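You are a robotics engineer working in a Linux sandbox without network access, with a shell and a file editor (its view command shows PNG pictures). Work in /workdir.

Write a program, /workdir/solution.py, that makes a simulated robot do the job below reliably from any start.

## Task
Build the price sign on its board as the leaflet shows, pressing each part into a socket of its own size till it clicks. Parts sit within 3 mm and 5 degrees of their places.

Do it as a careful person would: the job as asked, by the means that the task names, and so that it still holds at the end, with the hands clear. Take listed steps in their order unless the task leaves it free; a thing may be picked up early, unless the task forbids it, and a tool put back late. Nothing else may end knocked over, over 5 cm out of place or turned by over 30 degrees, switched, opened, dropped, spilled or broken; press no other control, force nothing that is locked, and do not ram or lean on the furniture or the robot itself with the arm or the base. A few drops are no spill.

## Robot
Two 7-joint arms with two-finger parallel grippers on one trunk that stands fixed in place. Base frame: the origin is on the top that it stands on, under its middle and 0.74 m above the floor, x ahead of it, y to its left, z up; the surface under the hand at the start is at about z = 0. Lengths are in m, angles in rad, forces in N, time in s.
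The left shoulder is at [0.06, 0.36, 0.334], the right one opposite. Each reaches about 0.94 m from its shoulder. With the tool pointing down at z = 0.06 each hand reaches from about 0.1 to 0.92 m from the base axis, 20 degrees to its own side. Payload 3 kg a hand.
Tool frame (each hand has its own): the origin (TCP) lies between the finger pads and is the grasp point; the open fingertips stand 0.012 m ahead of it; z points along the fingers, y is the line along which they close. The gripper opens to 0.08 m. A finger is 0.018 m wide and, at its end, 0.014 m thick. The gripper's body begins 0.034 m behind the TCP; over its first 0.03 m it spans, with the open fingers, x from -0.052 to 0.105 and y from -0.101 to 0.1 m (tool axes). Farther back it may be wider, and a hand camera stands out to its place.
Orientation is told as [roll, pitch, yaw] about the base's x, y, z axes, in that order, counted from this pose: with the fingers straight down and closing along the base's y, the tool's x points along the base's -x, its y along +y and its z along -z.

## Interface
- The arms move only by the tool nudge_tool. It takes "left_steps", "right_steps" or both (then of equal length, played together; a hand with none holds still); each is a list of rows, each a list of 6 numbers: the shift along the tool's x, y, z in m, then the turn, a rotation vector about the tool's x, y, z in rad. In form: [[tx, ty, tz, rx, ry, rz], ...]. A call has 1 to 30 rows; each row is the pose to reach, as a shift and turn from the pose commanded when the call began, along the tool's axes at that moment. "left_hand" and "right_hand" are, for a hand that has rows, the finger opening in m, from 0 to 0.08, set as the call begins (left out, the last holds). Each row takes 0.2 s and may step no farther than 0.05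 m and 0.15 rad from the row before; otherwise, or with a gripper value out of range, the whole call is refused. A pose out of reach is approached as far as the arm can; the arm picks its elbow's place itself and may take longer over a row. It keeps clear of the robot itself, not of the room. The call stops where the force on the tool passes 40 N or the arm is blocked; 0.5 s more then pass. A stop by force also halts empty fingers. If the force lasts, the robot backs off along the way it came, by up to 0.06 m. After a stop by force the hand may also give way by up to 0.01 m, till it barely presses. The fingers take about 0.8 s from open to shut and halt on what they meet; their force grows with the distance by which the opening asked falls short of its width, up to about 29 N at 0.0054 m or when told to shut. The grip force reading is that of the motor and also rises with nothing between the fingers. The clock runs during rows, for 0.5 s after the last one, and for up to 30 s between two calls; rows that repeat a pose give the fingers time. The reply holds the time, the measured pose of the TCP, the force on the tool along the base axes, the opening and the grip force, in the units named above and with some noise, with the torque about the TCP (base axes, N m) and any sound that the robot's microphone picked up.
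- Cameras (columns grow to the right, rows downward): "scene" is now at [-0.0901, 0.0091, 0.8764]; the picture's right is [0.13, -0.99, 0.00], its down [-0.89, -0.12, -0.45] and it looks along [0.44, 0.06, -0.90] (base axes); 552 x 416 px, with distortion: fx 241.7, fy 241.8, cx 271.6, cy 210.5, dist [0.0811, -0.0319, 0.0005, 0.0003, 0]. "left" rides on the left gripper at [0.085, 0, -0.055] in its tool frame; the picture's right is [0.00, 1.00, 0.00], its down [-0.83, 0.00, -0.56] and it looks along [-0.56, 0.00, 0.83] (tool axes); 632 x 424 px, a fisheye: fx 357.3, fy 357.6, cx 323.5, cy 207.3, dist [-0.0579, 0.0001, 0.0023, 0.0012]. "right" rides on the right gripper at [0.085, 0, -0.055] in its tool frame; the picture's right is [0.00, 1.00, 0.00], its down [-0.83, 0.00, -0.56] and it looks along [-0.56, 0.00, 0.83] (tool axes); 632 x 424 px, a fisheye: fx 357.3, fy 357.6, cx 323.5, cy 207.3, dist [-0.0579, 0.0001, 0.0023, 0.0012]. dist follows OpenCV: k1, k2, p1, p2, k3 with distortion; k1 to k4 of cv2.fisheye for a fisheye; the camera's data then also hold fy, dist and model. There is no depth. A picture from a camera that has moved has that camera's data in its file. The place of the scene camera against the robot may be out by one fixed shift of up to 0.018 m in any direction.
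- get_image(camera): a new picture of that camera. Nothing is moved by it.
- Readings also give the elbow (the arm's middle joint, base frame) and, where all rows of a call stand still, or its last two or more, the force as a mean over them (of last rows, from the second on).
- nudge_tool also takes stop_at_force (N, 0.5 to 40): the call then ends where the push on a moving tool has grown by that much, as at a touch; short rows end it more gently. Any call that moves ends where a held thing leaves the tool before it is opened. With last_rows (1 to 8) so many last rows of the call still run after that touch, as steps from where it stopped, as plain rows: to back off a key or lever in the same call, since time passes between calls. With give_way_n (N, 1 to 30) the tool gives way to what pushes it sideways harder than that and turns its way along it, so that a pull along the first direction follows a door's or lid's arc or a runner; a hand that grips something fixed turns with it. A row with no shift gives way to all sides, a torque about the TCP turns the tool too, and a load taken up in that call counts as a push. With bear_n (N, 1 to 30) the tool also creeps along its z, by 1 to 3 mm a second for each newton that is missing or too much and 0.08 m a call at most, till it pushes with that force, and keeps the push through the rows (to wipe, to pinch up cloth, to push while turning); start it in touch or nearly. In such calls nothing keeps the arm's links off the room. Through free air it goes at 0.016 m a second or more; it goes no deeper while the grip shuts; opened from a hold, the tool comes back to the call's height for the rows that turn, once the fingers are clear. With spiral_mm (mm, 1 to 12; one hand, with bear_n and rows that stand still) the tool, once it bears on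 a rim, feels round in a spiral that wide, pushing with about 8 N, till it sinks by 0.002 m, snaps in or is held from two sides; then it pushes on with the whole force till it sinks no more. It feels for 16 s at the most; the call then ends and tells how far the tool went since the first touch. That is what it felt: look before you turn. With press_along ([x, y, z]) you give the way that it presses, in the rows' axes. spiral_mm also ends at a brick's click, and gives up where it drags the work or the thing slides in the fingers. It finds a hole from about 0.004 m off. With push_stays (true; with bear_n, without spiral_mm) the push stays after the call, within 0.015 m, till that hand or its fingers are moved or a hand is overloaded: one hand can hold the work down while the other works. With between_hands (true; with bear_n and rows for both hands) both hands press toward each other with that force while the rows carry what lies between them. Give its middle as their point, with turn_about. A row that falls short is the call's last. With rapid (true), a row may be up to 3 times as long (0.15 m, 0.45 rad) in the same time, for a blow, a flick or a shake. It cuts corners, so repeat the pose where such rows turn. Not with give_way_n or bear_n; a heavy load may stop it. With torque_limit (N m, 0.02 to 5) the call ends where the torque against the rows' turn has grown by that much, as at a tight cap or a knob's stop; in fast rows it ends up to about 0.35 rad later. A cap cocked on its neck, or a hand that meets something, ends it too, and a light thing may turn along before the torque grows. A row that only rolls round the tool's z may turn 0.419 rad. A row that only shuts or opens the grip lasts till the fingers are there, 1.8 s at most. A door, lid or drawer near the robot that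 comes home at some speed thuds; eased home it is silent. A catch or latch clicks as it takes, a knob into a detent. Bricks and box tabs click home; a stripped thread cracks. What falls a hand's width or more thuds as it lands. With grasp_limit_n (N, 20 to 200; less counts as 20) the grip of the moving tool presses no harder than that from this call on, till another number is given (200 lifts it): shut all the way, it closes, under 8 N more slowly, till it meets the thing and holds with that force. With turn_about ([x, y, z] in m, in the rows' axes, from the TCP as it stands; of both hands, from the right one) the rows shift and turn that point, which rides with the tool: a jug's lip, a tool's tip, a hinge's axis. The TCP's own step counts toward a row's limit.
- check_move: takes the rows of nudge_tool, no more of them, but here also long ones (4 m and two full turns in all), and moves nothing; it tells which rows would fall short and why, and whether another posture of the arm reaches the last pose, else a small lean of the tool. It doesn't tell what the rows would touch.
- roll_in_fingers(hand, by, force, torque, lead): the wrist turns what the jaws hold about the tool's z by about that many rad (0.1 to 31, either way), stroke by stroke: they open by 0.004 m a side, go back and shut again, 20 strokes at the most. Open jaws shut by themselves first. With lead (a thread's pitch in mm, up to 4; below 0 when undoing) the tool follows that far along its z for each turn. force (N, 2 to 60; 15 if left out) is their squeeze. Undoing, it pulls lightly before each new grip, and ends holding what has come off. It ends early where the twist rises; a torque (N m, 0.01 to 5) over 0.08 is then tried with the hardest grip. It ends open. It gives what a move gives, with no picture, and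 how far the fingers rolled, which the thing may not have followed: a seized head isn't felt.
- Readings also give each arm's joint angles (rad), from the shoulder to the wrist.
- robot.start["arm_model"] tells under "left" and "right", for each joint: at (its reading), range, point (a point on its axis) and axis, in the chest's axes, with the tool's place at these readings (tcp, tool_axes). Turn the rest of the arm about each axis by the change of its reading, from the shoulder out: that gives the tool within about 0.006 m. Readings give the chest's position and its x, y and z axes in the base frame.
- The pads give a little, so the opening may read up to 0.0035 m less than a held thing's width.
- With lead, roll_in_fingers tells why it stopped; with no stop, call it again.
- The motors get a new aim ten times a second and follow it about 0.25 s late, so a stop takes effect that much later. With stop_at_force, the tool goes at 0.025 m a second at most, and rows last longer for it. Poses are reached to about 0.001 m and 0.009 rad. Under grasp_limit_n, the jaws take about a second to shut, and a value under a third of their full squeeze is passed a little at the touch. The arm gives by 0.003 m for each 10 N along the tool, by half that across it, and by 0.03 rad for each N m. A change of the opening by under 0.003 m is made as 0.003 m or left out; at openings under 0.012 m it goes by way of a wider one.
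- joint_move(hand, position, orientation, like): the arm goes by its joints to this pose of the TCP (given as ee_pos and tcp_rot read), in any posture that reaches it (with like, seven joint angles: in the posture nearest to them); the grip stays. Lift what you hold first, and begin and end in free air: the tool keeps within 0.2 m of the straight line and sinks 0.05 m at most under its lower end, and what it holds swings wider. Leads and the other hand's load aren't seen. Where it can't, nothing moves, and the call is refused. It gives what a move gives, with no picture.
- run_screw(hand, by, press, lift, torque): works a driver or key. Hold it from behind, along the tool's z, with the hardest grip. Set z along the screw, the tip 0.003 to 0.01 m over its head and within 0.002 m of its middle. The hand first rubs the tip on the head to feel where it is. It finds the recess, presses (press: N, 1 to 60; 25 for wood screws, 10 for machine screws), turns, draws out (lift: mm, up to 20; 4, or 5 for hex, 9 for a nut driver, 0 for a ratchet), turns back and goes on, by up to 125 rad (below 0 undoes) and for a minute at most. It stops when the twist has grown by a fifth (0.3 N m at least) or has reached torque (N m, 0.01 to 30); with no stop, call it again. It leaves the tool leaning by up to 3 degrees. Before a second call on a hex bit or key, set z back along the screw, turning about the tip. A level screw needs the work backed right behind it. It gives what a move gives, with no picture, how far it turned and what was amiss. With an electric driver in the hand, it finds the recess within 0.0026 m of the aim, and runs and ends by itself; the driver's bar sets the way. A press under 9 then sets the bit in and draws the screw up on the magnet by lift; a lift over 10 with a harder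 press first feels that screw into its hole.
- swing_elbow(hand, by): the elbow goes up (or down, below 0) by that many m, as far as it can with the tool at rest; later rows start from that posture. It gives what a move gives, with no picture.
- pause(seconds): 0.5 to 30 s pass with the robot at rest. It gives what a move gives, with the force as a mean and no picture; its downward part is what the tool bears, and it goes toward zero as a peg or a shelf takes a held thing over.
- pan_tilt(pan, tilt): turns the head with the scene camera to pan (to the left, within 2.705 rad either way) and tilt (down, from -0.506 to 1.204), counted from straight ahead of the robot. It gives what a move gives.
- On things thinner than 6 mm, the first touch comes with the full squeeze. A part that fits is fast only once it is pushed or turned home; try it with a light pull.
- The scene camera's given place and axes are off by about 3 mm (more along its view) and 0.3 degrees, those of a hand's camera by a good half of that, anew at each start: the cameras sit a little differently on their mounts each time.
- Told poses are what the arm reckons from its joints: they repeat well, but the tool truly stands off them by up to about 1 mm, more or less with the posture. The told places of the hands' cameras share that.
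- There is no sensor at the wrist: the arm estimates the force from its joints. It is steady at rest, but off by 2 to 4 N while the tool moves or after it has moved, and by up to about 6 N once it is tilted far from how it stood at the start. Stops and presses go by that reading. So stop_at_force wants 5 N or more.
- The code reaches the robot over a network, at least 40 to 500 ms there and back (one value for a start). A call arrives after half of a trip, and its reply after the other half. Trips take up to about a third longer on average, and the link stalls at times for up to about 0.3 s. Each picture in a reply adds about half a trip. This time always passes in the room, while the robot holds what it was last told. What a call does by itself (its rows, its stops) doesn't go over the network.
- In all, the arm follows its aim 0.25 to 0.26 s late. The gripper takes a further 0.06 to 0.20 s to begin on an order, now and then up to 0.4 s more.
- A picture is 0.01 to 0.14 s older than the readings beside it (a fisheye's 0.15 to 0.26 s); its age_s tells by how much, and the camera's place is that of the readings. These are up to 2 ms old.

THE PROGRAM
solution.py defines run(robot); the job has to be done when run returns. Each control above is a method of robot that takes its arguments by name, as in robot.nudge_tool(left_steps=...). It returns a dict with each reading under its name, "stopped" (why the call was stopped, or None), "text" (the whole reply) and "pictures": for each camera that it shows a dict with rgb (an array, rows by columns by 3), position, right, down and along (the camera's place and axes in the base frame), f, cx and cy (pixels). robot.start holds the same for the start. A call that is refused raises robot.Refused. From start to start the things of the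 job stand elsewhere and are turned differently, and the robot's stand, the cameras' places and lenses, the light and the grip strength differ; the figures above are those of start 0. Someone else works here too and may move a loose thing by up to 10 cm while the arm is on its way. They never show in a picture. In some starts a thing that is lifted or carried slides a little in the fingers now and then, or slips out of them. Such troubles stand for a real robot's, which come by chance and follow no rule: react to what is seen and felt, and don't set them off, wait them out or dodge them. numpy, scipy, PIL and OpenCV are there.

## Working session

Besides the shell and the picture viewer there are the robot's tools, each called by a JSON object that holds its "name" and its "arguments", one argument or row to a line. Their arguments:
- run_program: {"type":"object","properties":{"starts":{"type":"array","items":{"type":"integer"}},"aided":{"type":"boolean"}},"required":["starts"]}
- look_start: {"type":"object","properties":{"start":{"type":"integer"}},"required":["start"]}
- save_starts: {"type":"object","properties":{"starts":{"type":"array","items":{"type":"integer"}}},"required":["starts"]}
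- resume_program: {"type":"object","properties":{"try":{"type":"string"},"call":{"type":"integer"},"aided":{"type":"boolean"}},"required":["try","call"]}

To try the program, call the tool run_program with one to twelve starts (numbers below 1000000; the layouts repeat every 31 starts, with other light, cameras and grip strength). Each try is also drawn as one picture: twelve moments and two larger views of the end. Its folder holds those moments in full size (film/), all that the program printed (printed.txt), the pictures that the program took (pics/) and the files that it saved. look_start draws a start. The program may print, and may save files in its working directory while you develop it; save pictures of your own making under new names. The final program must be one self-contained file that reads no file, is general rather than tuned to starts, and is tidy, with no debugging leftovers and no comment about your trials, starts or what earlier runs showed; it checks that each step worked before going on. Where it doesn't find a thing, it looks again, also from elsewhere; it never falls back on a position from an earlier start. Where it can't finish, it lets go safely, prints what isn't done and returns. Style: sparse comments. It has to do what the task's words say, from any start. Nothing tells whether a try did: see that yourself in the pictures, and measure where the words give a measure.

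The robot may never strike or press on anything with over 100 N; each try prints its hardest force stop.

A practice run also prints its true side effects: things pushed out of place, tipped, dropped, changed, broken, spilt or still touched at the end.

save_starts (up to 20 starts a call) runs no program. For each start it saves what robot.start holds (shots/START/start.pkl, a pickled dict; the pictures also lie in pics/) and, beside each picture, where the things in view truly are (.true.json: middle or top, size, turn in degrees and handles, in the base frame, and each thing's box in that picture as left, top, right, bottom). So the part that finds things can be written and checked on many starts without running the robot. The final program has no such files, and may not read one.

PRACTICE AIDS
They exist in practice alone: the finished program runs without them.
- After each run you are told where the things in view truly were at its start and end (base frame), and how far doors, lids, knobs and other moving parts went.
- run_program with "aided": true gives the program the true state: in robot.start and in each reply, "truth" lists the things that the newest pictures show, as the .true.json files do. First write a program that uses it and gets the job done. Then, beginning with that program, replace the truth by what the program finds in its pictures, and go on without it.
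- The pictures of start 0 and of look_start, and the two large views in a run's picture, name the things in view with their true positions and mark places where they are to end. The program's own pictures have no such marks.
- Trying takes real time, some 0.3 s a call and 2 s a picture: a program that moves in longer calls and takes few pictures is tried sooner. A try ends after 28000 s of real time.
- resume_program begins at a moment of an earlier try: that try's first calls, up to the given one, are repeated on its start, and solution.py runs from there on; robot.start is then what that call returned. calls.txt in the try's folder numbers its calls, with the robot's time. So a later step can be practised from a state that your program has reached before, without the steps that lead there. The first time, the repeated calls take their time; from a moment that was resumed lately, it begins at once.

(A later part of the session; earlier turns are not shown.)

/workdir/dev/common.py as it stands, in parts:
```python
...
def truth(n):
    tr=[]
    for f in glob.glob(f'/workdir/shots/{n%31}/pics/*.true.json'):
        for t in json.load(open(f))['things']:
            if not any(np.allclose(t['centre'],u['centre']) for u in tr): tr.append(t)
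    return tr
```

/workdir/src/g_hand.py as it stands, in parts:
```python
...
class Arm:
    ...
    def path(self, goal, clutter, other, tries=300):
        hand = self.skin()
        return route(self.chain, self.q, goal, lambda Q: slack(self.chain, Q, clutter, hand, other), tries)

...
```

```bash
cd /workdir; cat src/e_arm.py src/f_plan.py src/g_hand.py
```

```text
# ---------------------------------------------------------------- kinematics

DH = ((0, 0.333, 0), (0, 0, -1), (0, 0.316, 1), (0.0825, 0, 1), (-0.0825, 0.384, -1), (0, 0, 1), (0.088, 0, 1))
TOOL = 0.207
# Balls that cover the right arm (the left is its mirror image), as (frame, x, y, z, radius); frame 0 is the base, 8 the tool.
BALLS = np.array([
    (0, 0, 0, 0.03, 0.08), (0, 0, 0, 0.1, 0.072), (0, -0.08, 0, 0.03, 0.1),
    (1, 0, 0, -0.17, 0.064), (1, 0, -0.015, -0.11, 0.064), (1, 0, -0.05, -0.05, 0.06), (1, 0, -0.075, 0, 0.062),
    (2, 0, 0, 0, 0.064), (2, 0, 0, 0.075, 0.062), (2, 0, -0.06, 0.045, 0.06), (2, 0, -0.12, 0.01, 0.063),
    (2, 0, -0.18, 0, 0.062), (3, 0, 0, -0.08, 0.06), (3, 0.04, 0.03, -0.04, 0.056), (3, 0.0825, 0.06, 0, 0.058),
    (4, 0, 0, 0, 0.058), (4, 0, 0, 0.06, 0.058), (4, -0.04, 0.04, 0.03, 0.056), (4, -0.0825, 0.09, 0, 0.062),
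    (5, 0, 0, -0.23, 0.062), (5, 0, 0.04, -0.18, 0.054), (5, 0, 0.075, -0.125, 0.04), (5, 0, 0.085, -0.07, 0.04),
    (5, 0, 0.075, 0, 0.06), (6, 0, 0, 0, 0.056), (6, 0.088, 0.035, 0, 0.054), (6, 0.088, -0.015, 0, 0.054),
    (7, 0, 0, 0.075, 0.052), (7, 0, 0.055, 0.082, 0.04),
    *[(8, 0, y, -0.066, 0.042) for y in (-0.072, -0.036, 0, 0.036, 0.072)],
    (8, -0.036, 0, -0.05, 0.026), (8, 0.055, 0, -0.075, 0.02), (8, 0.087, 0, -0.056, 0.027),
    (8, 0, -0.045, -0.02, 0.026), (8, 0, 0.045, -0.02, 0.026), (8, 0, -0.04, 0, 0.02), (8, 0, 0.04, 0, 0.02),
    (8, 0, 0, 0, 0.022)])
FRAME, RADIUS = BALLS[:, 0].astype(int), BALLS[:, 4]
IN_HAND = FRAME == 8
OWN_PAIRS = np.array([(i, j) for i, j in itertools.combinations(range(len(BALLS)), 2)
                      if FRAME[i] <= 2 and FRAME[j] >= 5 and BALLS[j, 3] > -0.15 and BALLS[i, 2] > -0.15
                      or FRAME[i] in (3, 4, 5) and FRAME[j] == 8 and BALLS[i, 2:4].tolist() != [0.075, 0]]).T


def joint_turn(i, q):
    c, s, k = np.cos(q), np.sin(q), DH[i][2]
    R = np.zeros(np.shape(q) + (3, 3))
    R[..., 0, 0], R[..., 0, 1] = c, -s
    if k == 0:
        R[..., 1, 0], R[..., 1, 1], R[..., 2, 2] = s, c, 1
    else:
        R[..., 2, 0], R[..., 2, 1], R[..., 1, 2] = k * s, k * c, -k
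    return R


class Chain:
    """One arm's geometry."""

    def __init__(self, side):
        self.side, self.sign = side, 1 if side == 'left' else -1
        self.base = np.array([0.06, 0.36 * self.sign, 0.001])
        self.low = np.array([-2.862, -1.727, -2.862, -3.036, -2.862, 0.018, -2.862 + self.sign * np.pi / 4])
        self.high = np.array([2.862, 1.727, 2.862, -0.105, 2.862, 3.717, 2.862 + self.sign * np.pi / 4])
        mirror = np.where(np.isin(FRAME, (2, 4, 6))[:, None], [1, 1, -self.sign], [1, -self.sign, 1])
        self.centres = BALLS[:, 1:4] * mirror

    def convert(self, q):
        """From told joint angles to the model's, and back."""
        s = -self.sign
        return np.asarray(q) * [s, 1, s, -1, s, -1, s] + [0, 0, 0, 0, 0, np.pi, 0]

    def frames(self, Q):
        Q = np.atleast_2d(Q)
        P, R = [np.tile(self.base, (len(Q), 1))], [np.tile(np.eye(3), (len(Q), 1, 1))]
        for i, (a, d, _) in enumerate(DH):
            R.append(R[-1] @ joint_turn(i, Q[:, i]))
            P.append(P[-1] + a * R[-2][:, :, 0] + d * R[-1][:, :, 2])
        return np.stack(P + [P[-1] + TOOL * R[-1][:, :, 2]], 1), np.stack(R + [R[-1] * [-1, -1, 1]], 1)

    def tool(self, q):
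        P, R = self.frames(q)
        return pose(P[0, 8], R[0, 8])

    def balls(self, Q):
        P, R = self.frames(Q)
        return P[:, FRAME] + np.einsum('nbij,bj->nbi', R[:, FRAME], self.centres)

    def margin(self, Q):
        return np.minimum(Q - self.low, self.high - Q).min(-1)

    def solve(self, T, count=90):
        """The postures that reach a tool pose, sampled along the last joint."""
        q7 = np.linspace(self.low[6], self.high[6], count)
        R6 = (T[:3, :3] * [-1, -1, 1]) @ joint_turn(6, q7).transpose(0, 2, 1)
        v = self.base + [0, 0, 0.333] - (T[:3, 3] - TOOL * T[:3, 2] - 0.088 * R6[:, :, 0])
        a, b, bend = np.hypot(0.316, 0.0825), np.hypot(0.384, 0.0825), np.arctan2(0.0825, [0.316, 0.384]).sum()
        v6, out = np.einsum('nji,nj->ni', R6, v), []
        with np.errstate(invalid='ignore', divide='ignore'):
            q4 = np.arccos((a * a + b * b - (v * v).sum(1)) / (2 * a * b)) - np.pi - bend
            wx = 0.0825 - 0.0825 * np.cos(q4) - 0.316 * np.sin(q4)
            wz = -0.384 + 0.0825 * np.sin(q4) - 0.316 * np.cos(q4)
            s5 = np.arcsin(v6[:, 2] / wx)
            for q5 in (s5, np.where(s5 > 0, np.pi, -np.pi) - s5):
                q6 = (np.arctan2(wz, wx * np.cos(q5)) - np.arctan2(v6[:, 1], v6[:, 0]) + 1) % (2 * np.pi) - 1
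                R = R6 @ (joint_turn(3, q4) @ joint_turn(4, q5) @ joint_turn(5, q6)).transpose(0, 2, 1)
                out += [np.c_[np.arctan2(s * R[:, 1, 2], s * R[:, 0, 2]), s * np.arccos(np.clip(R[:, 2, 2], -1, 1)),
                              np.arctan2(s * R[:, 2, 1], -s * R[:, 2, 0]), q4, q5, q6, q7] for s in (1, -1)]
        Q = np.vstack(out)
        return Q[self.margin(Q) > 0]

    def follow(self, Q, T):
        """The postures near these that reach a pose close by; not a number where there is none."""
        for _ in range(5):
            P, R = self.frames(Q)
            axes = R[:, 1:8, :, 2]
            J = np.concatenate([np.cross(axes, P[:, 8:] - P[:, 1:8]), axes], 2)
            miss = np.c_[T[:3, 3] - P[:, 8], np.cross(R[:, 8], T[:3, :3], axis=-2).sum(2) / 2]
            Q = Q + (J @ np.linalg.solve(J.transpose(0, 2, 1) @ J + 1e-4 * np.eye(6), miss[..., None]))[..., 0]
        return np.where(abs(miss).max(1, keepdims=True) < MM, Q, np.nan)


def own_gap(B):
    i, j = OWN_PAIRS
    return (np.linalg.norm(B[:, i] - B[:, j], axis=2) - RADIUS[i] - RADIUS[j]).min(1)


def gaps_between(P, radius, balls):
    """For each set of balls in P, the least gap to these others, given as rows of x, y, z, radius."""
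    d = (cdist(P.reshape(-1, 3), balls[:, :3]) - balls[:, 3]).min(1)
    return (d.reshape(P.shape[:2]) - radius).min(1)


# ---------------------------------------------------------------- keeping clear

def skin(opening, load=None):
    """Small balls on the hand's surface, as rows of x, y, z, radius in the tool frame. Each radius holds a margin."""
    rows = [(s * x, y, z, 16) for x, z in ((13, -46), (20, -62), (20, -88)) for s in (-1, 1) for y in np.linspace(-90, 90, 8)]
    rows += [(-45, y, z, 11) for y in (-7, 7) for z in (-41, -59)] + [(50, 0, -76, 14)]
    rows += [(x, y, z, 11) for y in (-9, 9) for x, z in ((90, -47), (97, -60), (82, -65), (79, -55))]
    tip = [(x, y, 10.5, 3) for x in (-7.5, 0, 7.5) for y in (1.5, 7, 12.5)] + [(x, y, z, 3.5) for x in (-7.5, 7.5) for y, z in (
        (1.5, 3), (13, 3), (14, -5), (19, -13), (24.5, -22))]
    rows += [(x, s * (opening / MM / 2 + y), z, r) for s in (-1, 1) for x, y, z, r in tip]
    rows = np.array(rows) * MM
    return rows if load is None else np.vstack([rows, np.c_[load, np.full(len(load), 2 * MM)]])


class Clutter:
    """The table and the convex things on it."""

    def __init__(self, solids):
        self.groups = []
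        for group in ([s for s in solids if s.V[:, 2].max() < 0.07], [s for s in solids if s.V[:, 2].max() >= 0.07]):
            if group:
                n = max(len(s.d) for s in group)
                planes = np.float32([np.resize(np.c_[s.N, s.d], (n, 4)) for s in group]).transpose(2, 1, 0)
                self.groups.append((planes.reshape(4, -1), n, max(s.V[:, 2].max() for s in group)))

    def gap(self, P, radius):
        """The least gap for each set of balls."""
        gap = P[..., 2] - radius
        for planes, n, top in self.groups:
            near = P[..., 2] - radius < top + 0.03
            d = (np.float32(P[near]) @ planes[:3] + planes[3]).reshape(-1, n, planes.shape[1] // n).max(1).min(1)
            gap[near] = np.minimum(gap[near], d - np.broadcast_to(radius, near.shape)[near])
        return gap.min(-1)

    def hand_gap(self, poses, balls):
        poses = np.asarray(poses)
        return self.gap(balls[:, :3] @ poses[:, :3, :3].transpose(0, 2, 1) + poses[:, None, :3, 3], balls[:, 3])


def line(A, B, step=6 * MM):
    move = untwist(inv(A) @ B)
    n = int(max(np.linalg.norm(move[:3]) / step, np.linalg.norm(move[3:]) / 0.1)) + 1
    return [A @ twist(move * i / n) for i in range(n + 1)]


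Body = namedtuple('Body', 'links hand')


def body(chain, q, hand):
    return Body(np.c_[chain.balls(q)[0], RADIUS][~IN_HAND], np.c_[apply(chain.tool(q), hand[:, :3]), hand[:, 3]])


def link_slack(chain, Q, clutter, other):
    """Clearance beyond the wanted margins: of the links from things, and of the arm from itself and the other."""
    B, links = chain.balls(Q), (FRAME > 1) & ~IN_HAND
    slack = np.minimum(own_gap(B) - 0.018, clutter.gap(B[:, links], RADIUS[links]) - 0.02)
    if other is not None:
        slack = np.minimum(slack, gaps_between(B[:, FRAME > 1], RADIUS[FRAME > 1], other.links) - 0.02)
        slack = np.minimum(slack, gaps_between(B[:, links], RADIUS[links], other.hand) - 0.02)
    return slack


def slack(chain, Q, clutter, hand, other):
    P, R = chain.frames(Q)
    H = hand[:, :3] @ R[:, 8].transpose(0, 2, 1) + P[:, 8:]
    gap = clutter.gap(H, hand[:, 3])
    near = np.linalg.norm(P[:, 8] - other.hand[:, :3].mean(0), axis=1) < 0.3
    if near.any():
        gap[near] = np.minimum(gap[near], gaps_between(H[near], hand[:, 3], other.hand))
    return np.minimum(link_slack(chain, Q, clutter, other), gap - 0.015)


def effort(A, B):
    d = abs(np.asarray(A) - B)
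    return d.max(-1) + 0.25 * np.linalg.norm(d, axis=-1)


def route(chain, a, b, room, tries):
    """Postures leading from a to b on straight lines in joint space, or None. room(Q) is the slack."""
    ends = np.array([a, b])
    at_ends = np.minimum(room(ends), 0.005) - 0.002

    def free(Q):
        need = (at_ends + 0.025 * np.linalg.norm(Q[:, None] - ends, axis=2)).min(1)
        return room(Q) > np.minimum(need, 0)

    def clear(p, q):
        Q = np.linspace(p, q, int(abs(q - p).max() / 0.025) + 3)
        return free(Q[::6]).all() and free(Q).all()

    if clear(a, b):
        return [b]
    rng = np.random.default_rng(tries)
    V = a + rng.uniform(0, 1, (tries, 1)) * (b - a) + rng.normal(0, 1, (tries, 7)) * rng.uniform(0.1, 0.9, (tries, 1))
    V = V[chain.margin(V) > 0.06]
    V = V[room(V) > 0.005] if len(V) else V
    after_a, before_b = [], []
    for v in V[np.argsort(effort(V, a) + effort(V, b))]:
        first, second = clear(a, v), clear(v, b)
        if first and second:
            return [v, b]
        after_a += [v] * int(first)
        before_b += [v] * int(second)
    pairs = sorted(itertools.product(after_a, before_b), key=lambda p: effort(a, p[0]) + effort(*p) + effort(p[1], b))
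    return next(([u, v, b] for u, v in pairs[:tries // 3] if clear(u, v)), None)


def legs(chain, a, b):
    """Split a move so that the tool neither strays nor sinks more than the robot allows."""
    P = chain.frames(np.linspace(a, b, 21))[0][:, 8]
    strays = np.linalg.norm(P - np.linspace(P[0], P[-1], 21), axis=1).max()
    if strays < 0.16 and min(P[0, 2], P[-1, 2]) - P[:, 2].min() < 0.035:
        return [b]
    return legs(chain, a, (a + b) / 2) + legs(chain, (a + b) / 2, b)


def strain(chain, Q):
    """How awkward these postures are."""
    return 0.1 / np.maximum(chain.margin(Q), 0.01) + 0.12 * (Q[:, 2] ** 2 + Q[:, 4] ** 2) + 3 * np.maximum(Q[:, 3] + 1, 0)


def postures(chain, poses, clutter, other):
    """Postures at the first pose from which the arm can slide through the others, with their costs."""
    Q = chain.solve(poses[0])
    cost, now = np.zeros(len(Q)), Q
    for i, T in enumerate(poses):
        now = chain.follow(now, T) if i else now
        keep = (chain.margin(now) > 0.06) & (now[:, 3] < -0.55) & (abs(now - Q).max(1) < 0.7)
        Q, now, cost = Q[keep], now[keep], cost[keep]
        if not len(Q):
            break
        room = link_slack(chain, now, clutter, other)
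        cost = np.maximum(cost, strain(chain, now) + 25 * np.maximum(0.02 - room, 0))
        Q, now, cost = (x[room > -0.008] for x in (Q, now, cost))
    return Q, cost


# ---------------------------------------------------------------- moving an arm

class Trouble(Exception):
    """A step didn't work; the job can go on from the state as it is."""


class Arm:
    def __init__(self, robot, side):
        self.robot, self.side, self.chain = robot, side, Chain(side)
        self.load = None
        self.read(robot.start)
        self.aim = self.T
        self.mount = LENS
        self.other = None

    def read(self, reply):
        s = self.side
        self.T = pose(reply[s + '_ee_pos'], Rotation.from_euler('xyz', reply[s + '_tcp_rot']).as_matrix() @ DOWN)
        self.q = self.chain.convert(reply[s + '_joint angles'])
        self.opening, self.force = reply[s + '_gripper_width'], np.array(reply[s + '_force'])

    def call(self, name, **arguments):
        reply = getattr(self.robot, name)(**arguments)
        self.read(reply)
        self.other.read(reply)
        if reply['stopped'] or np.linalg.norm(self.T[:3, 3] - self.aim[:3, 3]) > 4 * MM:
            self.aim = self.T
        return reply

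    def body(self):
        return body(self.chain, self.q, self.skin())

    def skin(self):
        return skin(self.opening, None if self.load is None else apply(self.load.T, self.load.kind.shape.V))

    def solids(self):
        return [s.moved(self.T) for s in fingers(self.opening) + PALM + STALK]

    def slide(self, *poses, speed=0.12, opening=None, wait=0, **how):
        """Move the tool on straight lines through these poses."""
        path = [self.aim]
        for T in poses:
            path += line(path[-1], T, 0.2 * speed)[1:]
        path = (path[1:] or path) + path[-1:] * wait
        if opening is not None:
            how[self.side + '_hand'] = float(np.clip(opening, 0, 0.08))
        for i in range(0, len(path), 30):
            rows = [untwist(inv(self.aim) @ T).tolist() for T in path[i:i + 30]]
            self.aim = path[i:i + 30][-1]
            reply = self.call('nudge_tool', **{self.side + '_steps': rows}, **how)
            if reply['stopped']:
                break
        return reply

    def swing(self, q):
        before, self.aim = self.aim, self.chain.tool(q)
        try:
            reply = self.call('joint_move', hand=self.side, position=self.aim[:3, 3].tolist(), like=self.chain.convert(q).tolist(),
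                              orientation=Rotation.from_matrix(self.aim[:3, :3] @ DOWN).as_euler('xyz').tolist())
        except self.robot.Refused:
            self.aim = before
            return False
        return not reply['stopped']

    def path(self, goal, clutter, other, tries=300):
        hand = self.skin()
        return route(self.chain, self.q, goal, lambda Q: slack(self.chain, Q, clutter, hand, other), tries)

    def travel(self, Q, cost, clutter):
        """Go to the cheapest of these postures to which there is a way."""
        cost = cost + effort(Q, self.q) + 99 * (link_slack(self.chain, Q, clutter, self.other.body()) < -0.012)
        for attempt in range(4):
            if cost.min() > 90:
                break
            goal = Q[cost.argmin()]
            path = self.path(goal, clutter, self.other.body(), 200 + 100 * attempt)
            if path and all(self.swing(q) for via in path for q in legs(self.chain, self.q, via)):
                return True
            cost = cost + 1.5 * (effort(Q, goal) < 0.6)
        return False

    def view(self):
        return View(self.robot.get_image(camera=self.side)['pictures'][self.side], self.T @ self.mount)

    def calibrate(self, view):
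        """Find where the camera sits from the open finger pads in its picture."""
        guesses = [self.T @ pose(np.array([0.83, 0, 0.56]) * k * MM) for k in (-2, 0, 2)]
        best = max((fit(view, OPEN_PADS, T, [2 * MM] * 3 + [1e-3] * 3, reaches=(12, 8, 5, 3, 2, 2)) for T in guesses),
                   key=lambda f: f.score)
        if best.score > 0.75:
            self.mount = inv(best.T) @ view.T
            view.T = self.T @ self.mount
        return best.score > 0.75
```

```bash
cd /workdir; cat dev/common.py dev/build.sh dev/logged.py dev/probe1.py dev/probe4.py dev/t.py
```

```text
import pickle,sys,glob,json,time
def use(*names):
    exec(compile(''.join(open(f'/workdir/src/{n}.py').read() for n in names),'src','exec'),globals())
import os
use(*sorted(f[:-3] for f in os.listdir('/workdir/src') if f.endswith('.py')))
np.set_printoptions(precision=2,suppress=True,linewidth=170)
def toolpose(o,side): return pose(o[side+'_ee_pos'],Rotation.from_euler('xyz',o[side+'_tcp_rot']).as_matrix()@DOWN)
def snapview(f):
    o=pickle.load(open(f,'rb')); side=list(o['pictures'])[0]; return View(o['pictures'][side]),o,side
def overlay(v,items,s=3,pad=25,gamma=0.6,whole=False):
    pts=[]
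    for shape,T,others in items:
        P,n,c=outline(v,shape,T,others); pts.append(v.project(apply(T,P)))
    pts=np.vstack(pts); lo=np.maximum(pts.min(0)-pad,0).astype(int); hi=np.minimum(pts.max(0)+pad,v.size).astype(int)
    if whole: lo,hi=np.array([0,0]),v.size
    im=(255*(v.rgb[lo[1]:hi[1],lo[0]:hi[0]]/255)**gamma).astype(np.uint8); im=cv2.resize(im,None,fx=s,fy=s,interpolation=cv2.INTER_CUBIC)
    for p in pts: cv2.circle(im,tuple((((p-lo+0.5)*s-0.5)*16).astype(int)),16,(255,255,0),-1,cv2.LINE_AA,4)
    return im
from mont import mont
def draw(v,solids,s=1.5,im=None,col=(255,0,0)):
    if im is None: im=cv2.resize((255*(v.rgb/255)**0.6).astype(np.uint8),None,fx=s,fy=s,interpolation=cv2.INTER_CUBIC)
    for so in solids:
        for a,b,_,_ in so.edges():
            P=np.linspace(a,b,20); ok=(unit(P-v.eye)@v.T[:3,2])>0.3
            if ok.sum()>1: cv2.polylines(im,[((v.project(P[ok])+0.5)*s).astype(np.int32)],False,col,1)
    return im
def loadview(f):
    d=pickle.load(open(f,'rb')); return View(d['pic'],d['T'])
def surveyview(f):
    d=pickle.load(open(f,'rb')); so=[];B=[]
    for side,q in d['q'].items():
        c=Chain(side); own=side==d['side']; T=d['tool'] if own else c.tool(q)
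        so+=[s.moved(T) for s in fingers(0.08)+PALM+([] if own else STALK)]; B.append(np.c_[c.balls(q)[0],RADIUS][FRAME<(6 if own else 8)])
    return View(d['pic'],d['T'],so,np.vstack(B))
def truth(n):
    tr=[]
    for f in glob.glob(f'/workdir/shots/{n%31}/pics/*.true.json'):
        for t in json.load(open(f))['things']:
            if not any(np.allclose(t['centre'],u['centre']) for u in tr): tr.append(t)
    return tr
#!/bin/sh
cd /workdir; cat src/*.py "$@" > solution.py


import pickle, time
np.set_printoptions(precision=2, suppress=True, linewidth=190)
class Logged:
    def __init__(s, robot):
        s.r, s.start, s.Refused, s.n, s.t0, s.log = robot, robot.start, robot.Refused, 0, time.time(), open('log.txt', 'w', buffering=1)
    def __getattr__(s, name):
        def call(**a):
            side = a.get('hand') or a.get('camera') or ('left' if 'left_steps' in a else 'right')
            brief = {k: (f'{len(v)} rows to {np.array(v[-1]) * 1e3}' if k.endswith('steps') else np.round(Chain(side).convert(v), 2).tolist() if k == 'like' else np.round(v, 4).tolist() if k in ('position', 'orientation') else v) for k, v in a.items()}
            try: o = getattr(s.r, name)(**a)
            except s.Refused as e:
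                print('REFUSED', name, brief, e, file=s.log); raise
            s.n += 1
            ex = [l for l in o['text'].split('\n') if not l.startswith(('time', 'left_', 'right_', 'chest', 'head', 'left joints', 'right joints', 'taken'))]
            more = '' if 'time' not in o or side == 'scene' else f"t={o['time']:.1f} p={np.array(o[side + '_ee_pos']) * 1e3} q={Chain(side).convert(o[side + '_joint angles'])} F={o[side + '_force']} w={o[side + '_gripper_width']} g={o[side + '_finger_force']}"
            print(s.n, f'[{time.time() - s.t0:.0f}]', name, brief, '->', more, o['stopped'] or '', *ex, file=s.log)
            return o
        return call


import pickle, time
np.set_printoptions(precision=2, suppress=True, linewidth=170)
Held = namedtuple('Held', 'kind T')
COUNT = [0]
def keep(v, tag):
    pickle.dump(dict(pic=v.pic, T=v.T), open(f'v{COUNT[0]:03d}_{tag}.pkl', 'wb')); COUNT[0] += 1
    return v
def tell(tag, arm, o):
    ex = [l for l in o['text'].split('\n') if not l.startswith(('time', 'left_', 'right_', 'chest', 'head', 'left joints', 'right joints'))]
    print(f"{o['time']:.1f} {tag}: p", arm.T[:3, 3] * 1e3, 'off', untwist(inv(arm.aim) @ arm.T) * 1e3, 'F', arm.force, 'w', round(arm.opening * 1e3, 1), o[arm.side + '_finger_force'], o['stopped'], ex)
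def run(robot):
    robot = Logged(robot)
    L, R = Arm(robot, 'left'), Arm(robot, 'right'); L.other, R.other = R, L
    board = pose([0.325, 0, RIM]) @ spin('z', -np.pi / 2)
    fixed = [box((-160, 65), 100, (0, 1000), 'x'), prism([(530, 0), (700, 250), (800, 250), (800, 0)], 'y', (-1500, 1500), 'x'), box(240, 195, (-24, 12), 'x').moved(board)]
    cl = Clutter(fixed)
    def goto(arm, *poses):
        t = time.time(); Q, c = postures(arm.chain, poses, cl, None); ok = len(Q) and arm.travel(Q, c, cl)
        print('goto', arm.side, ok, arm.q, round(time.time() - t, 1)); assert ok
    def down(p, yaw=0): return pose(p) @ spin('z', yaw) @ pose(R=DOWN)
    goto(R, down([0.35, -0.4, 0.3])); goto(L, down([0.35, 0.4, 0.3]))
    for a in (L, R): print(a.calibrate(a.view()), untwist(inv(LENS) @ a.mount) * 1e3)
    def cam(arm, eye, at, tag):
        out = [postures(arm.chain, [T], cl, arm.other.body()) for T in (aimed(eye, np.array(at) - eye, [0.3, 0.2, 1]) @ spin('z', a) @ inv(LENS) for a in np.arange(0, 6.2, 0.4)) if cl.hand_gap([T], arm.skin())[0] > 0.02]
        ok = out and sum(len(o[1]) for o in out) and arm.travel(np.vstack([o[0] for o in out]), np.concatenate([o[1] for o in out]), cl)
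        print('cam', tag, ok)
        if ok: keep(arm.view(), tag)
    rims = Shape(RIMS, 2 * MM, above=-3 * MM)
    for yaw in (3.1, 1.57):
        goto(R, down([0.325, 0, 0.11], yaw))
        for k in range(1):
            v = keep(R.view(), 'board'); f = fit(v, rims, board, [3e-3] * 3 + [0.01] * 3, reaches=(10, 6, 4, 2, 2)); print('board', untwist(inv(board) @ f.T) * 1e3, round(f.score, 2), R.T[:3, 3] * 1e3)
    goto(R, down([0.35, -0.3, 0.25]))
    for kd, c, yaw, sock, off in ((0, [0.303, 0.183, 0.007], 23, 0, (0, 0)), (1, [0.382, 0.187, 0.007], 152, 0, (0.001, 0.001)), (5, [0.424, 0.275, 0.007], -74, 0, (0, 0))):
        kind = KINDS[kd]
        goto(L, down(np.array(c) + [-0.0, 0, 0.1])); v = keep(L.view(), 'look')
        lie = lambda a: pose(c) @ spin('z', np.radians(yaw + a)) @ spin('x', np.pi / 2) @ pose([0, 0, -0.009])
        f = max((fit(v, kind.shape, lie(a), [3e-3, 3e-3, 3e-4, 1e-4, 1e-4, 0.05], frame=pose(c), reaches=(12, 8, 5, 3, 2)) for a in (0, 90, 180, 270)), key=lambda f: f.score)
        print('look', f.score, apply(f.T, kind.middle) * 1e3)
        GA = aimed([0, 0.014 - kind.width / 2, -0.004], [0, -1, 0], [0, 0, -1]); back = pose([0, 0, -0.05])
        goto(L, f.T @ GA @ back, f.T @ GA)
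        o = L.slide(opening=kind.length + 0.008); v = keep(L.view(), 'hover')
        f = fit(v, kind.shape, f.T, [3e-3, 3e-3, 3e-4, 1e-4, 1e-4, 0.05], L.solids(), frame=pose(c)); print('hover', f.score, apply(f.T, kind.middle) * 1e3)
        tell('down', L, L.slide(f.T @ GA @ pose([0, 0, -0.015]), f.T @ GA))
        tell('shut', L, L.slide(opening=0, wait=6))
        L.load = Held(kind, inv(L.T) @ f.T)
        tell('lift', L, L.slide(shifted(L.aim, [0, 0, 0.05])))
        v = keep(L.view(), 'held'); g = fit(v, kind.shape, L.T @ L.load.T, [2e-3] * 3 + [0.05] * 3, L.solids()); print('held', g.score, g.count, untwist(inv(L.T @ L.load.T) @ g.T) * 1e3)
        W = pose([0.38, 0.1, 0.15]) @ spin('z', -0.6) @ spin('x', np.pi / 4 - 0.3); GB = aimed([0, 0, 0.021], [0, 0, -1], [1, 0, 0])
        goto(L, W @ GA); R.slide(opening=kind.waist + 0.01); goto(R, W @ GB @ pose([0, 0, -0.04]), W @ GB)
        v = keep(R.view(), 'offer'); P = L.T @ L.load.T
        g = fit(v, kind.shape, P, [2e-3] * 3 + [0.03] * 3, L.solids() + R.solids()); print('offer', g.score, g.count, untwist(inv(P) @ g.T) * 1e3, g.spread * 1e3)
        tell('reach', R, R.slide(g.T @ GB, speed=0.06))
        tell('take', R, o := R.slide(opening=0, wait=4)); tell('  giver', L, o)
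        R.load = Held(kind, inv(R.T) @ g.T); L.load = None
        tell('let go', L, o := L.slide(opening=kind.foot[0] + 0.012, wait=2)); tell('  taker', R, o)
        tell('away', R, R.slide(R.aim @ pose([0, 0, -0.04])))
        v = keep(R.view(), 'taken'); g = fit(v, kind.shape, R.T @ R.load.T, [2e-3, 3e-4, 2e-3, 0.01, 0.05, 0.01], R.solids() + L.solids()); print('taken', g.score, g.count, untwist(inv(R.T @ R.load.T) @ g.T) * 1e3, g.spread * 1e3)
        R.load = Held(kind, inv(R.T) @ g.T)
        goto(L, down([0.35, 0.35, 0.2]))
        S = board @ kind.sockets[sock]
        if (S @ GB)[0, 0] > 0.5: S = S @ spin('z', np.pi)
        goto(R, shifted(S @ inv(R.load.T), [0, 0, 0.035]), S @ inv(R.load.T))
        for h in (0.009, None):
            v = keep(R.view(), 'over'); held = kind.shape.at(R.T @ R.load.T)
            f = fit(v, rims, board, [3e-3] * 3 + [0.01] * 3, R.solids() + held); print('board', untwist(inv(board) @ f.T) * 1e3, round(f.score, 2))
            g = fit(v, kind.shape, R.T @ R.load.T, [2e-3, 3e-4, 2e-3, 0.01, 0.05, 0.01], R.solids() + [PLATE.moved(f.T)]); print('in hand', g.score, g.count, untwist(inv(R.T @ R.load.T) @ g.T) * 1e3, g.spread * 1e3)
            R.load = Held(kind, inv(R.T) @ g.T); S2 = f.T @ inv(board) @ S @ pose([*off, 0])
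            if h: tell('near', R, R.slide(shifted(S2 @ inv(R.load.T), [0, 0, h]), speed=0.06))
        print('miss', untwist(inv(S2) @ R.T @ R.load.T) * 1e3)
        for dz in (0.007, 0.004, 0.002, 0.0, -0.001, -0.002, -0.003, -0.004, -0.005, -0.006, -0.008):
            o = R.slide(shifted(S2 @ inv(R.load.T), [0, 0, dz]), wait=2); tell(f'press {dz}', R, o); print('    at', untwist(inv(S2) @ R.T @ R.load.T) * 1e3)
            if R.force[2] > 28 or o['stopped']: break
        tell('ease', R, R.slide(shifted(S2 @ inv(R.load.T), [0, 0, 0]), wait=2))
        tell('pull', R, R.slide(shifted(S2 @ inv(R.load.T), [0, 0, 0.0015]), wait=2))
        tell('ease', R, R.slide(shifted(S2 @ inv(R.load.T), [0, 0, 0]), wait=2))
        tell('open', R, R.slide(opening=kind.waist + 0.008, wait=2)); R.load = None
        tell('up', R, R.slide(shifted(R.aim, [0, 0, 0.05])))
        v = keep(R.view(), 'done'); f = fit(v, rims, board, [3e-3] * 3 + [0.01] * 3, R.solids() + kind.shape.at(S))
        g = fit(v, kind.shape, f.T @ inv(board) @ S, [1e-3, 1e-3, 3e-3, 0.05, 0.05, 0.02], R.solids() + [PLATE.moved(f.T)]); print('seat', g.score, untwist(inv(f.T @ inv(board) @ S) @ g.T) * 1e3)
        goto(R, down([0.35, -0.2, 0.2]))
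    R.slide(opening=0); goto(R, down([0.3, -0.2, 0.05]))
    tell('touch', R, R.slide(down([0.27, -0.2, 0.016]), wait=2))
    for z in (0.014, 0.013, 0.012, 0.011, 0.010, 0.009): tell(f'z {z}', R, R.slide(down([0.27, -0.2, z]), wait=2))
    R.slide(down([0.3, -0.2, 0.15]))

def run(robot):
    robot = Logged(robot)
    L, R = Arm(robot, 'left'), Arm(robot, 'right'); L.other, R.other = R, L
    cl = Clutter(MAST + [box((330, 900), 4000, (0, 280), 'x'), box((-50, 900), 4000, (0, 120), 'x'), box((760, 900), 4000, (0, 2000), 'x')])
    v = View(robot.start['pictures']['scene']); c = v.ground([v.size / 2])[0]
    for a in (L, R): a.slide(pose([min(a.T[0, 3], 0.55), a.T[1, 3], 0.38], a.T[:3, :3]) @ pose([0, 0, 0]) if 0 else shifted(a.T, [0, 0, 0.38 - a.T[2, 3]]))
    def park(a, y):
        q1 = a.chain.sign * (0.9 if abs(y) < 0.3 or y * a.chain.sign < 0 else 2.2)
        print('park', a.side, a.travel(np.array([[q1, -0.6, 0, -2.5, 0, 1.9, 0]]), np.zeros(1), cl))
    n = 0; done = set(); last = None
    for y in c[1] + np.array([0.42, 0.14, -0.14, -0.42]):
        a = L if y > 0 else R
        if a is not last: park(a.other, y); last = a
        for x in ((0.15, 0.45) if n % 4 == 0 else (0.45, 0.15)):
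            at = np.array([x, y, 0]); out = []
            for lean, az in [(0, 0)] + [(l, k * np.pi / 3) for l in (0.25, 0.5) for k in range(6)]:
                eye = at + 0.42 * np.array([np.tan(lean) * np.cos(az), np.tan(lean) * np.sin(az), 1])
                for roll in np.arange(8) * np.pi / 4:
                    T = aimed(eye, at - eye, [np.sin(roll), np.cos(roll), 0]) @ inv(LENS)
                    if cl.hand_gap([T], a.skin())[0] > 0.02 and np.hypot(*(at - a.chain.base)[:2]) + np.hypot(*(eye - a.chain.base)[:2]) > 0:
                        Q, cost = postures(a.chain, [T], cl, a.other.body()); out.append((Q, cost + 3 * lean + 0.7 * abs(np.sin(roll))))
            ok = a.travel(np.vstack([o[0] for o in out]), np.concatenate([o[1] for o in out]), cl)
            if ok:
                v = a.view()
                if a.side not in done and a.calibrate(v): done.add(a.side)
                print(n, a.side, at, v.eye, a.q, done)
                pickle.dump(dict(pic=v.pic, T=v.T, tool=a.T, q={b.side: b.q for b in (L, R)}, side=a.side), open(f'v{n:03d}.pkl', 'wb'))
            n += 1
from common import *
ims=[]
for n in (3,12,13,17,22,25):
    V=[surveyview(f) for f in sorted(glob.glob(f'runs/014_start{n}/v*.pkl'))]; tr=truth(n); b=[t for t in tr if 'board' in t['name']][0]
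    cy=np.mean([v.eye[1] for v in V]); t=time.time()
    P=chart([-0.06,cy-0.6],[0.75,cy+0.6],0.003,RIM); G=board_guesses(V,P); t1=time.time()
    print(n,b['centre'],b['yaw'],[(np.round(T[:2,3],3),round(np.degrees(heading(T)))) for T in G[:3]],round(t1-t,1))
    P=chart([-0.06,cy-0.6],[0.75,cy+0.6],0.002,0.0); Lf,s=find_leaflet(V,P,G[0]); print('   leaflet',Lf[:2,3]*1e3,np.degrees(heading(Lf)),s,round(time.time()-t1,1))
    im=np.uint8(np.clip(mosaic(V,P)[0]*[90,108,126],0,255))
    for so in (LEAFLET.moved(Lf),PLATE.moved(G[0])):
        pts=cv2.convexHull(np.int32((so.V[so.V[:,2]<0.01][:,:2]-P[0,0,:2])[:,::-1]/0.002)); cv2.polylines(im,[pts],True,(255,255,0),1)
    ims.append(im)
mont(ims,'dev/m0.png',3,1,rot=True)
```

View /workdir/dev/m0.png

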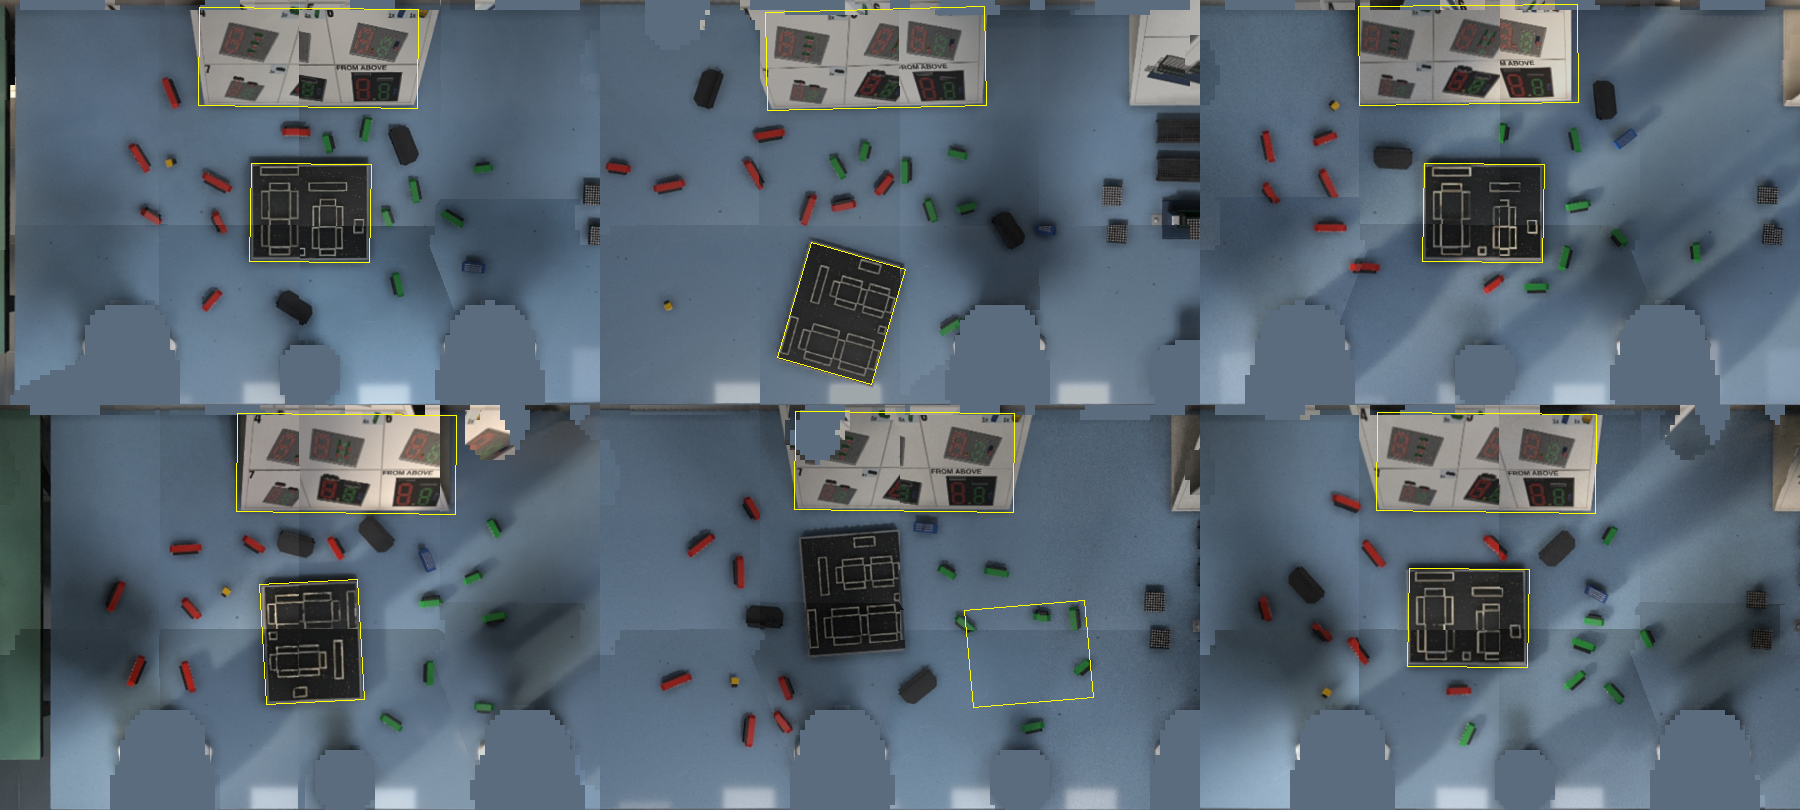

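```bash
cd /workdir; cat dev/mont.py; ls runs runs/014_start3 runs/012_start3 | head -120; python3 -c "
import sys; sys.path.insert(0,'dev')
from common import *
for t in truth(3): print(t)
"
```

```text
import sys,pickle,cv2,numpy as np,glob
def load(f):
    if f.endswith('.png'): return cv2.imread(f)[:,:,::-1]
    o=pickle.load(open(f,'rb')); o=o.get('pictures',None) and list(o['pictures'].values())[0] or o
    return o['rgb']
def mont(fs,out,cols=2,s=1.0,rot=True,gamma=1.0,crop=None):
    ims=[]
    for f in fs:
        im=load(f) if isinstance(f,str) else f
        if crop: im=im[crop[1]:crop[3],crop[0]:crop[2]]
        if rot: im=im[::-1,::-1]
        im=(255*(im/255.)**gamma).astype(np.uint8)
        ims.append(cv2.resize(im,None,fx=s,fy=s,interpolation=cv2.INTER_CUBIC))
    h=max(i.shape[0] for i in ims);w=max(i.shape[1] for i in ims)
    ims=[np.pad(i,((0,h-i.shape[0]),(0,w-i.shape[1]),(0,0))) for i in ims]
    while len(ims)%cols: ims.append(ims[0]*0)
    cv2.imwrite(out,np.vstack([np.hstack(ims[i:i+cols]) for i in range(0,len(ims),cols)])[:,:,::-1])
runs:
002_start1
004_start3
005_start3
006_start3
007_start3
008_start3
009_start3
010_start3
011_start3
012_start3
013_start3
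014_start12
014_start13
014_start17
014_start22
014_start25
014_start3

runs/012_start3:
calls.txt
film
film.png
log.txt
pics
printed.txt
solution.py
v000_board.pkl
v001_board.pkl
v002_look.pkl
v003_hover.pkl
v004_held.pkl
v005_offer.pkl
v006_taken.pkl
v007_over.pkl
v008_over.pkl
v009_done.pkl
v010_look.pkl
v011_hover.pkl
v012_held.pkl
v013_offer.pkl
v014_taken.pkl
v015_over.pkl
v016_over.pkl
v017_done.pkl
v018_look.pkl
v019_hover.pkl
v020_held.pkl
v021_offer.pkl
v022_taken.pkl
v023_over.pkl
v024_over.pkl
v025_done.pkl

runs/014_start3:
calls.txt
film
film.png
log.txt
pics
printed.txt
solution.py
v000.pkl
v001.pkl
v002.pkl
v003.pkl
v004.pkl
v005.pkl
v006.pkl
v007.pkl
{'name': 'sign board', 'centre': [0.325, 0.0, 0.012], 'size': [0.24, 0.195, 0.024], 'yaw': -90.0, 'tilt': 0, 'foot_top_z': [0.0, 0.024], 'box': [245, 188, 315, 243]}
{'name': 'short red bar', 'centre': [0.15, 0.197, 0.007], 'size': [0.05, 0.014, 0.018], 'yaw': -42.0, 'tilt': 90, 'foot_top_z': [0.0, 0.014], 'box': [213, 252, 227, 264]}
{'name': 'short red bar', 'centre': [0.319, 0.316, 0.007], 'size': [0.05, 0.014, 0.018], 'yaw': -122.0, 'tilt': 90, 'foot_top_z': [0.0, 0.014], 'box': [187, 205, 200, 215]}
{'name': 'short red bar', 'centre': [0.303, 0.183, 0.007], 'size': [0.05, 0.014, 0.018], 'yaw': 23.0, 'tilt': 90, 'foot_top_z': [0.0, 0.014], 'box': [227, 210, 235, 222]}
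{'name': 'long red bar', 'centre': [0.487, 0.026, 0.007], 'size': [0.014, 0.064, 0.018], 'yaw': 0.0, 'tilt': 90, 'foot_top_z': [0.0, 0.014], 'box': [268, 173, 285, 179]}
{'name': 'long red bar', 'centre': [0.562, 0.274, 0.007], 'size': [0.014, 0.064, 0.018], 'yaw': -69.0, 'tilt': 90, 'foot_top_z': [0.0, 0.014], 'box': [212, 150, 220, 163]}
{'name': 'long red bar', 'centre': [0.435, 0.34, 0.007], 'size': [0.014, 0.064, 0.018], 'yaw': -58.0, 'tilt': 90, 'foot_top_z': [0.0, 0.014], 'box': [188, 176, 199, 189]}
{'name': 'long red bar', 'centre': [0.382, 0.187, 0.007], 'size': [0.014, 0.064, 0.018], 'yaw': 152.0, 'tilt': 90, 'foot_top_z': [0.0, 0.014], 'box': [225, 191, 240, 203]}
{'name': 'short green bar', 'centre': [0.463, -0.042, 0.006], 'size': [0.04, 0.012, 0.018], 'yaw': -167.0, 'tilt': 90, 'foot_top_z': [0.0, 0.012], 'box': [291, 178, 297, 187]}
{'name': 'short green bar', 'centre': [0.316, -0.158, 0.006], 'size': [0.04, 0.012, 0.018], 'yaw': -161.0, 'tilt': 90, 'foot_top_z': [0.0, 0.012], 'box': [321, 214, 329, 225]}
{'name': 'short green bar', 'centre': [0.415, -0.349, 0.006], 'size': [0.04, 0.012, 0.018], 'yaw': -83.0, 'tilt': 90, 'foot_top_z': [0.0, 0.012], 'box': [371, 196, 383, 202]}
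{'name': 'long green bar', 'centre': [0.18, -0.174, 0.006], 'size': [0.012, 0.05, 0.018], 'yaw': 103.0, 'tilt': 90, 'foot_top_z': [0.0, 0.012], 'box': [326, 250, 335, 265]}
{'name': 'long green bar', 'centre': [0.49, -0.113, 0.006], 'size': [0.012, 0.05, 0.018], 'yaw': 78.0, 'tilt': 90, 'foot_top_z': [0.0, 0.012], 'box': [310, 173, 317, 184]}
{'name': 'long green bar', 'centre': [0.313, -0.291, 0.006], 'size': [0.012, 0.05, 0.018], 'yaw': -32.0, 'tilt': 90, 'foot_top_z': [0.0, 0.012], 'box': [356, 218, 370, 229]}
{'name': 'long green bar', 'centre': [0.368, -0.212, 0.006], 'size': [0.012, 0.05, 0.018], 'yaw': -79.0, 'tilt': 90, 'foot_top_z': [0.0, 0.012], 'box': [336, 202, 344, 214]}
{'name': 'yellow dot', 'centre': [0.424, 0.275, 0.007], 'size': [0.014, 0.014, 0.018], 'yaw': -74.0, 'tilt': 90, 'foot_top_z': [0.0, 0.014], 'box': [207, 184, 213, 188]}
```

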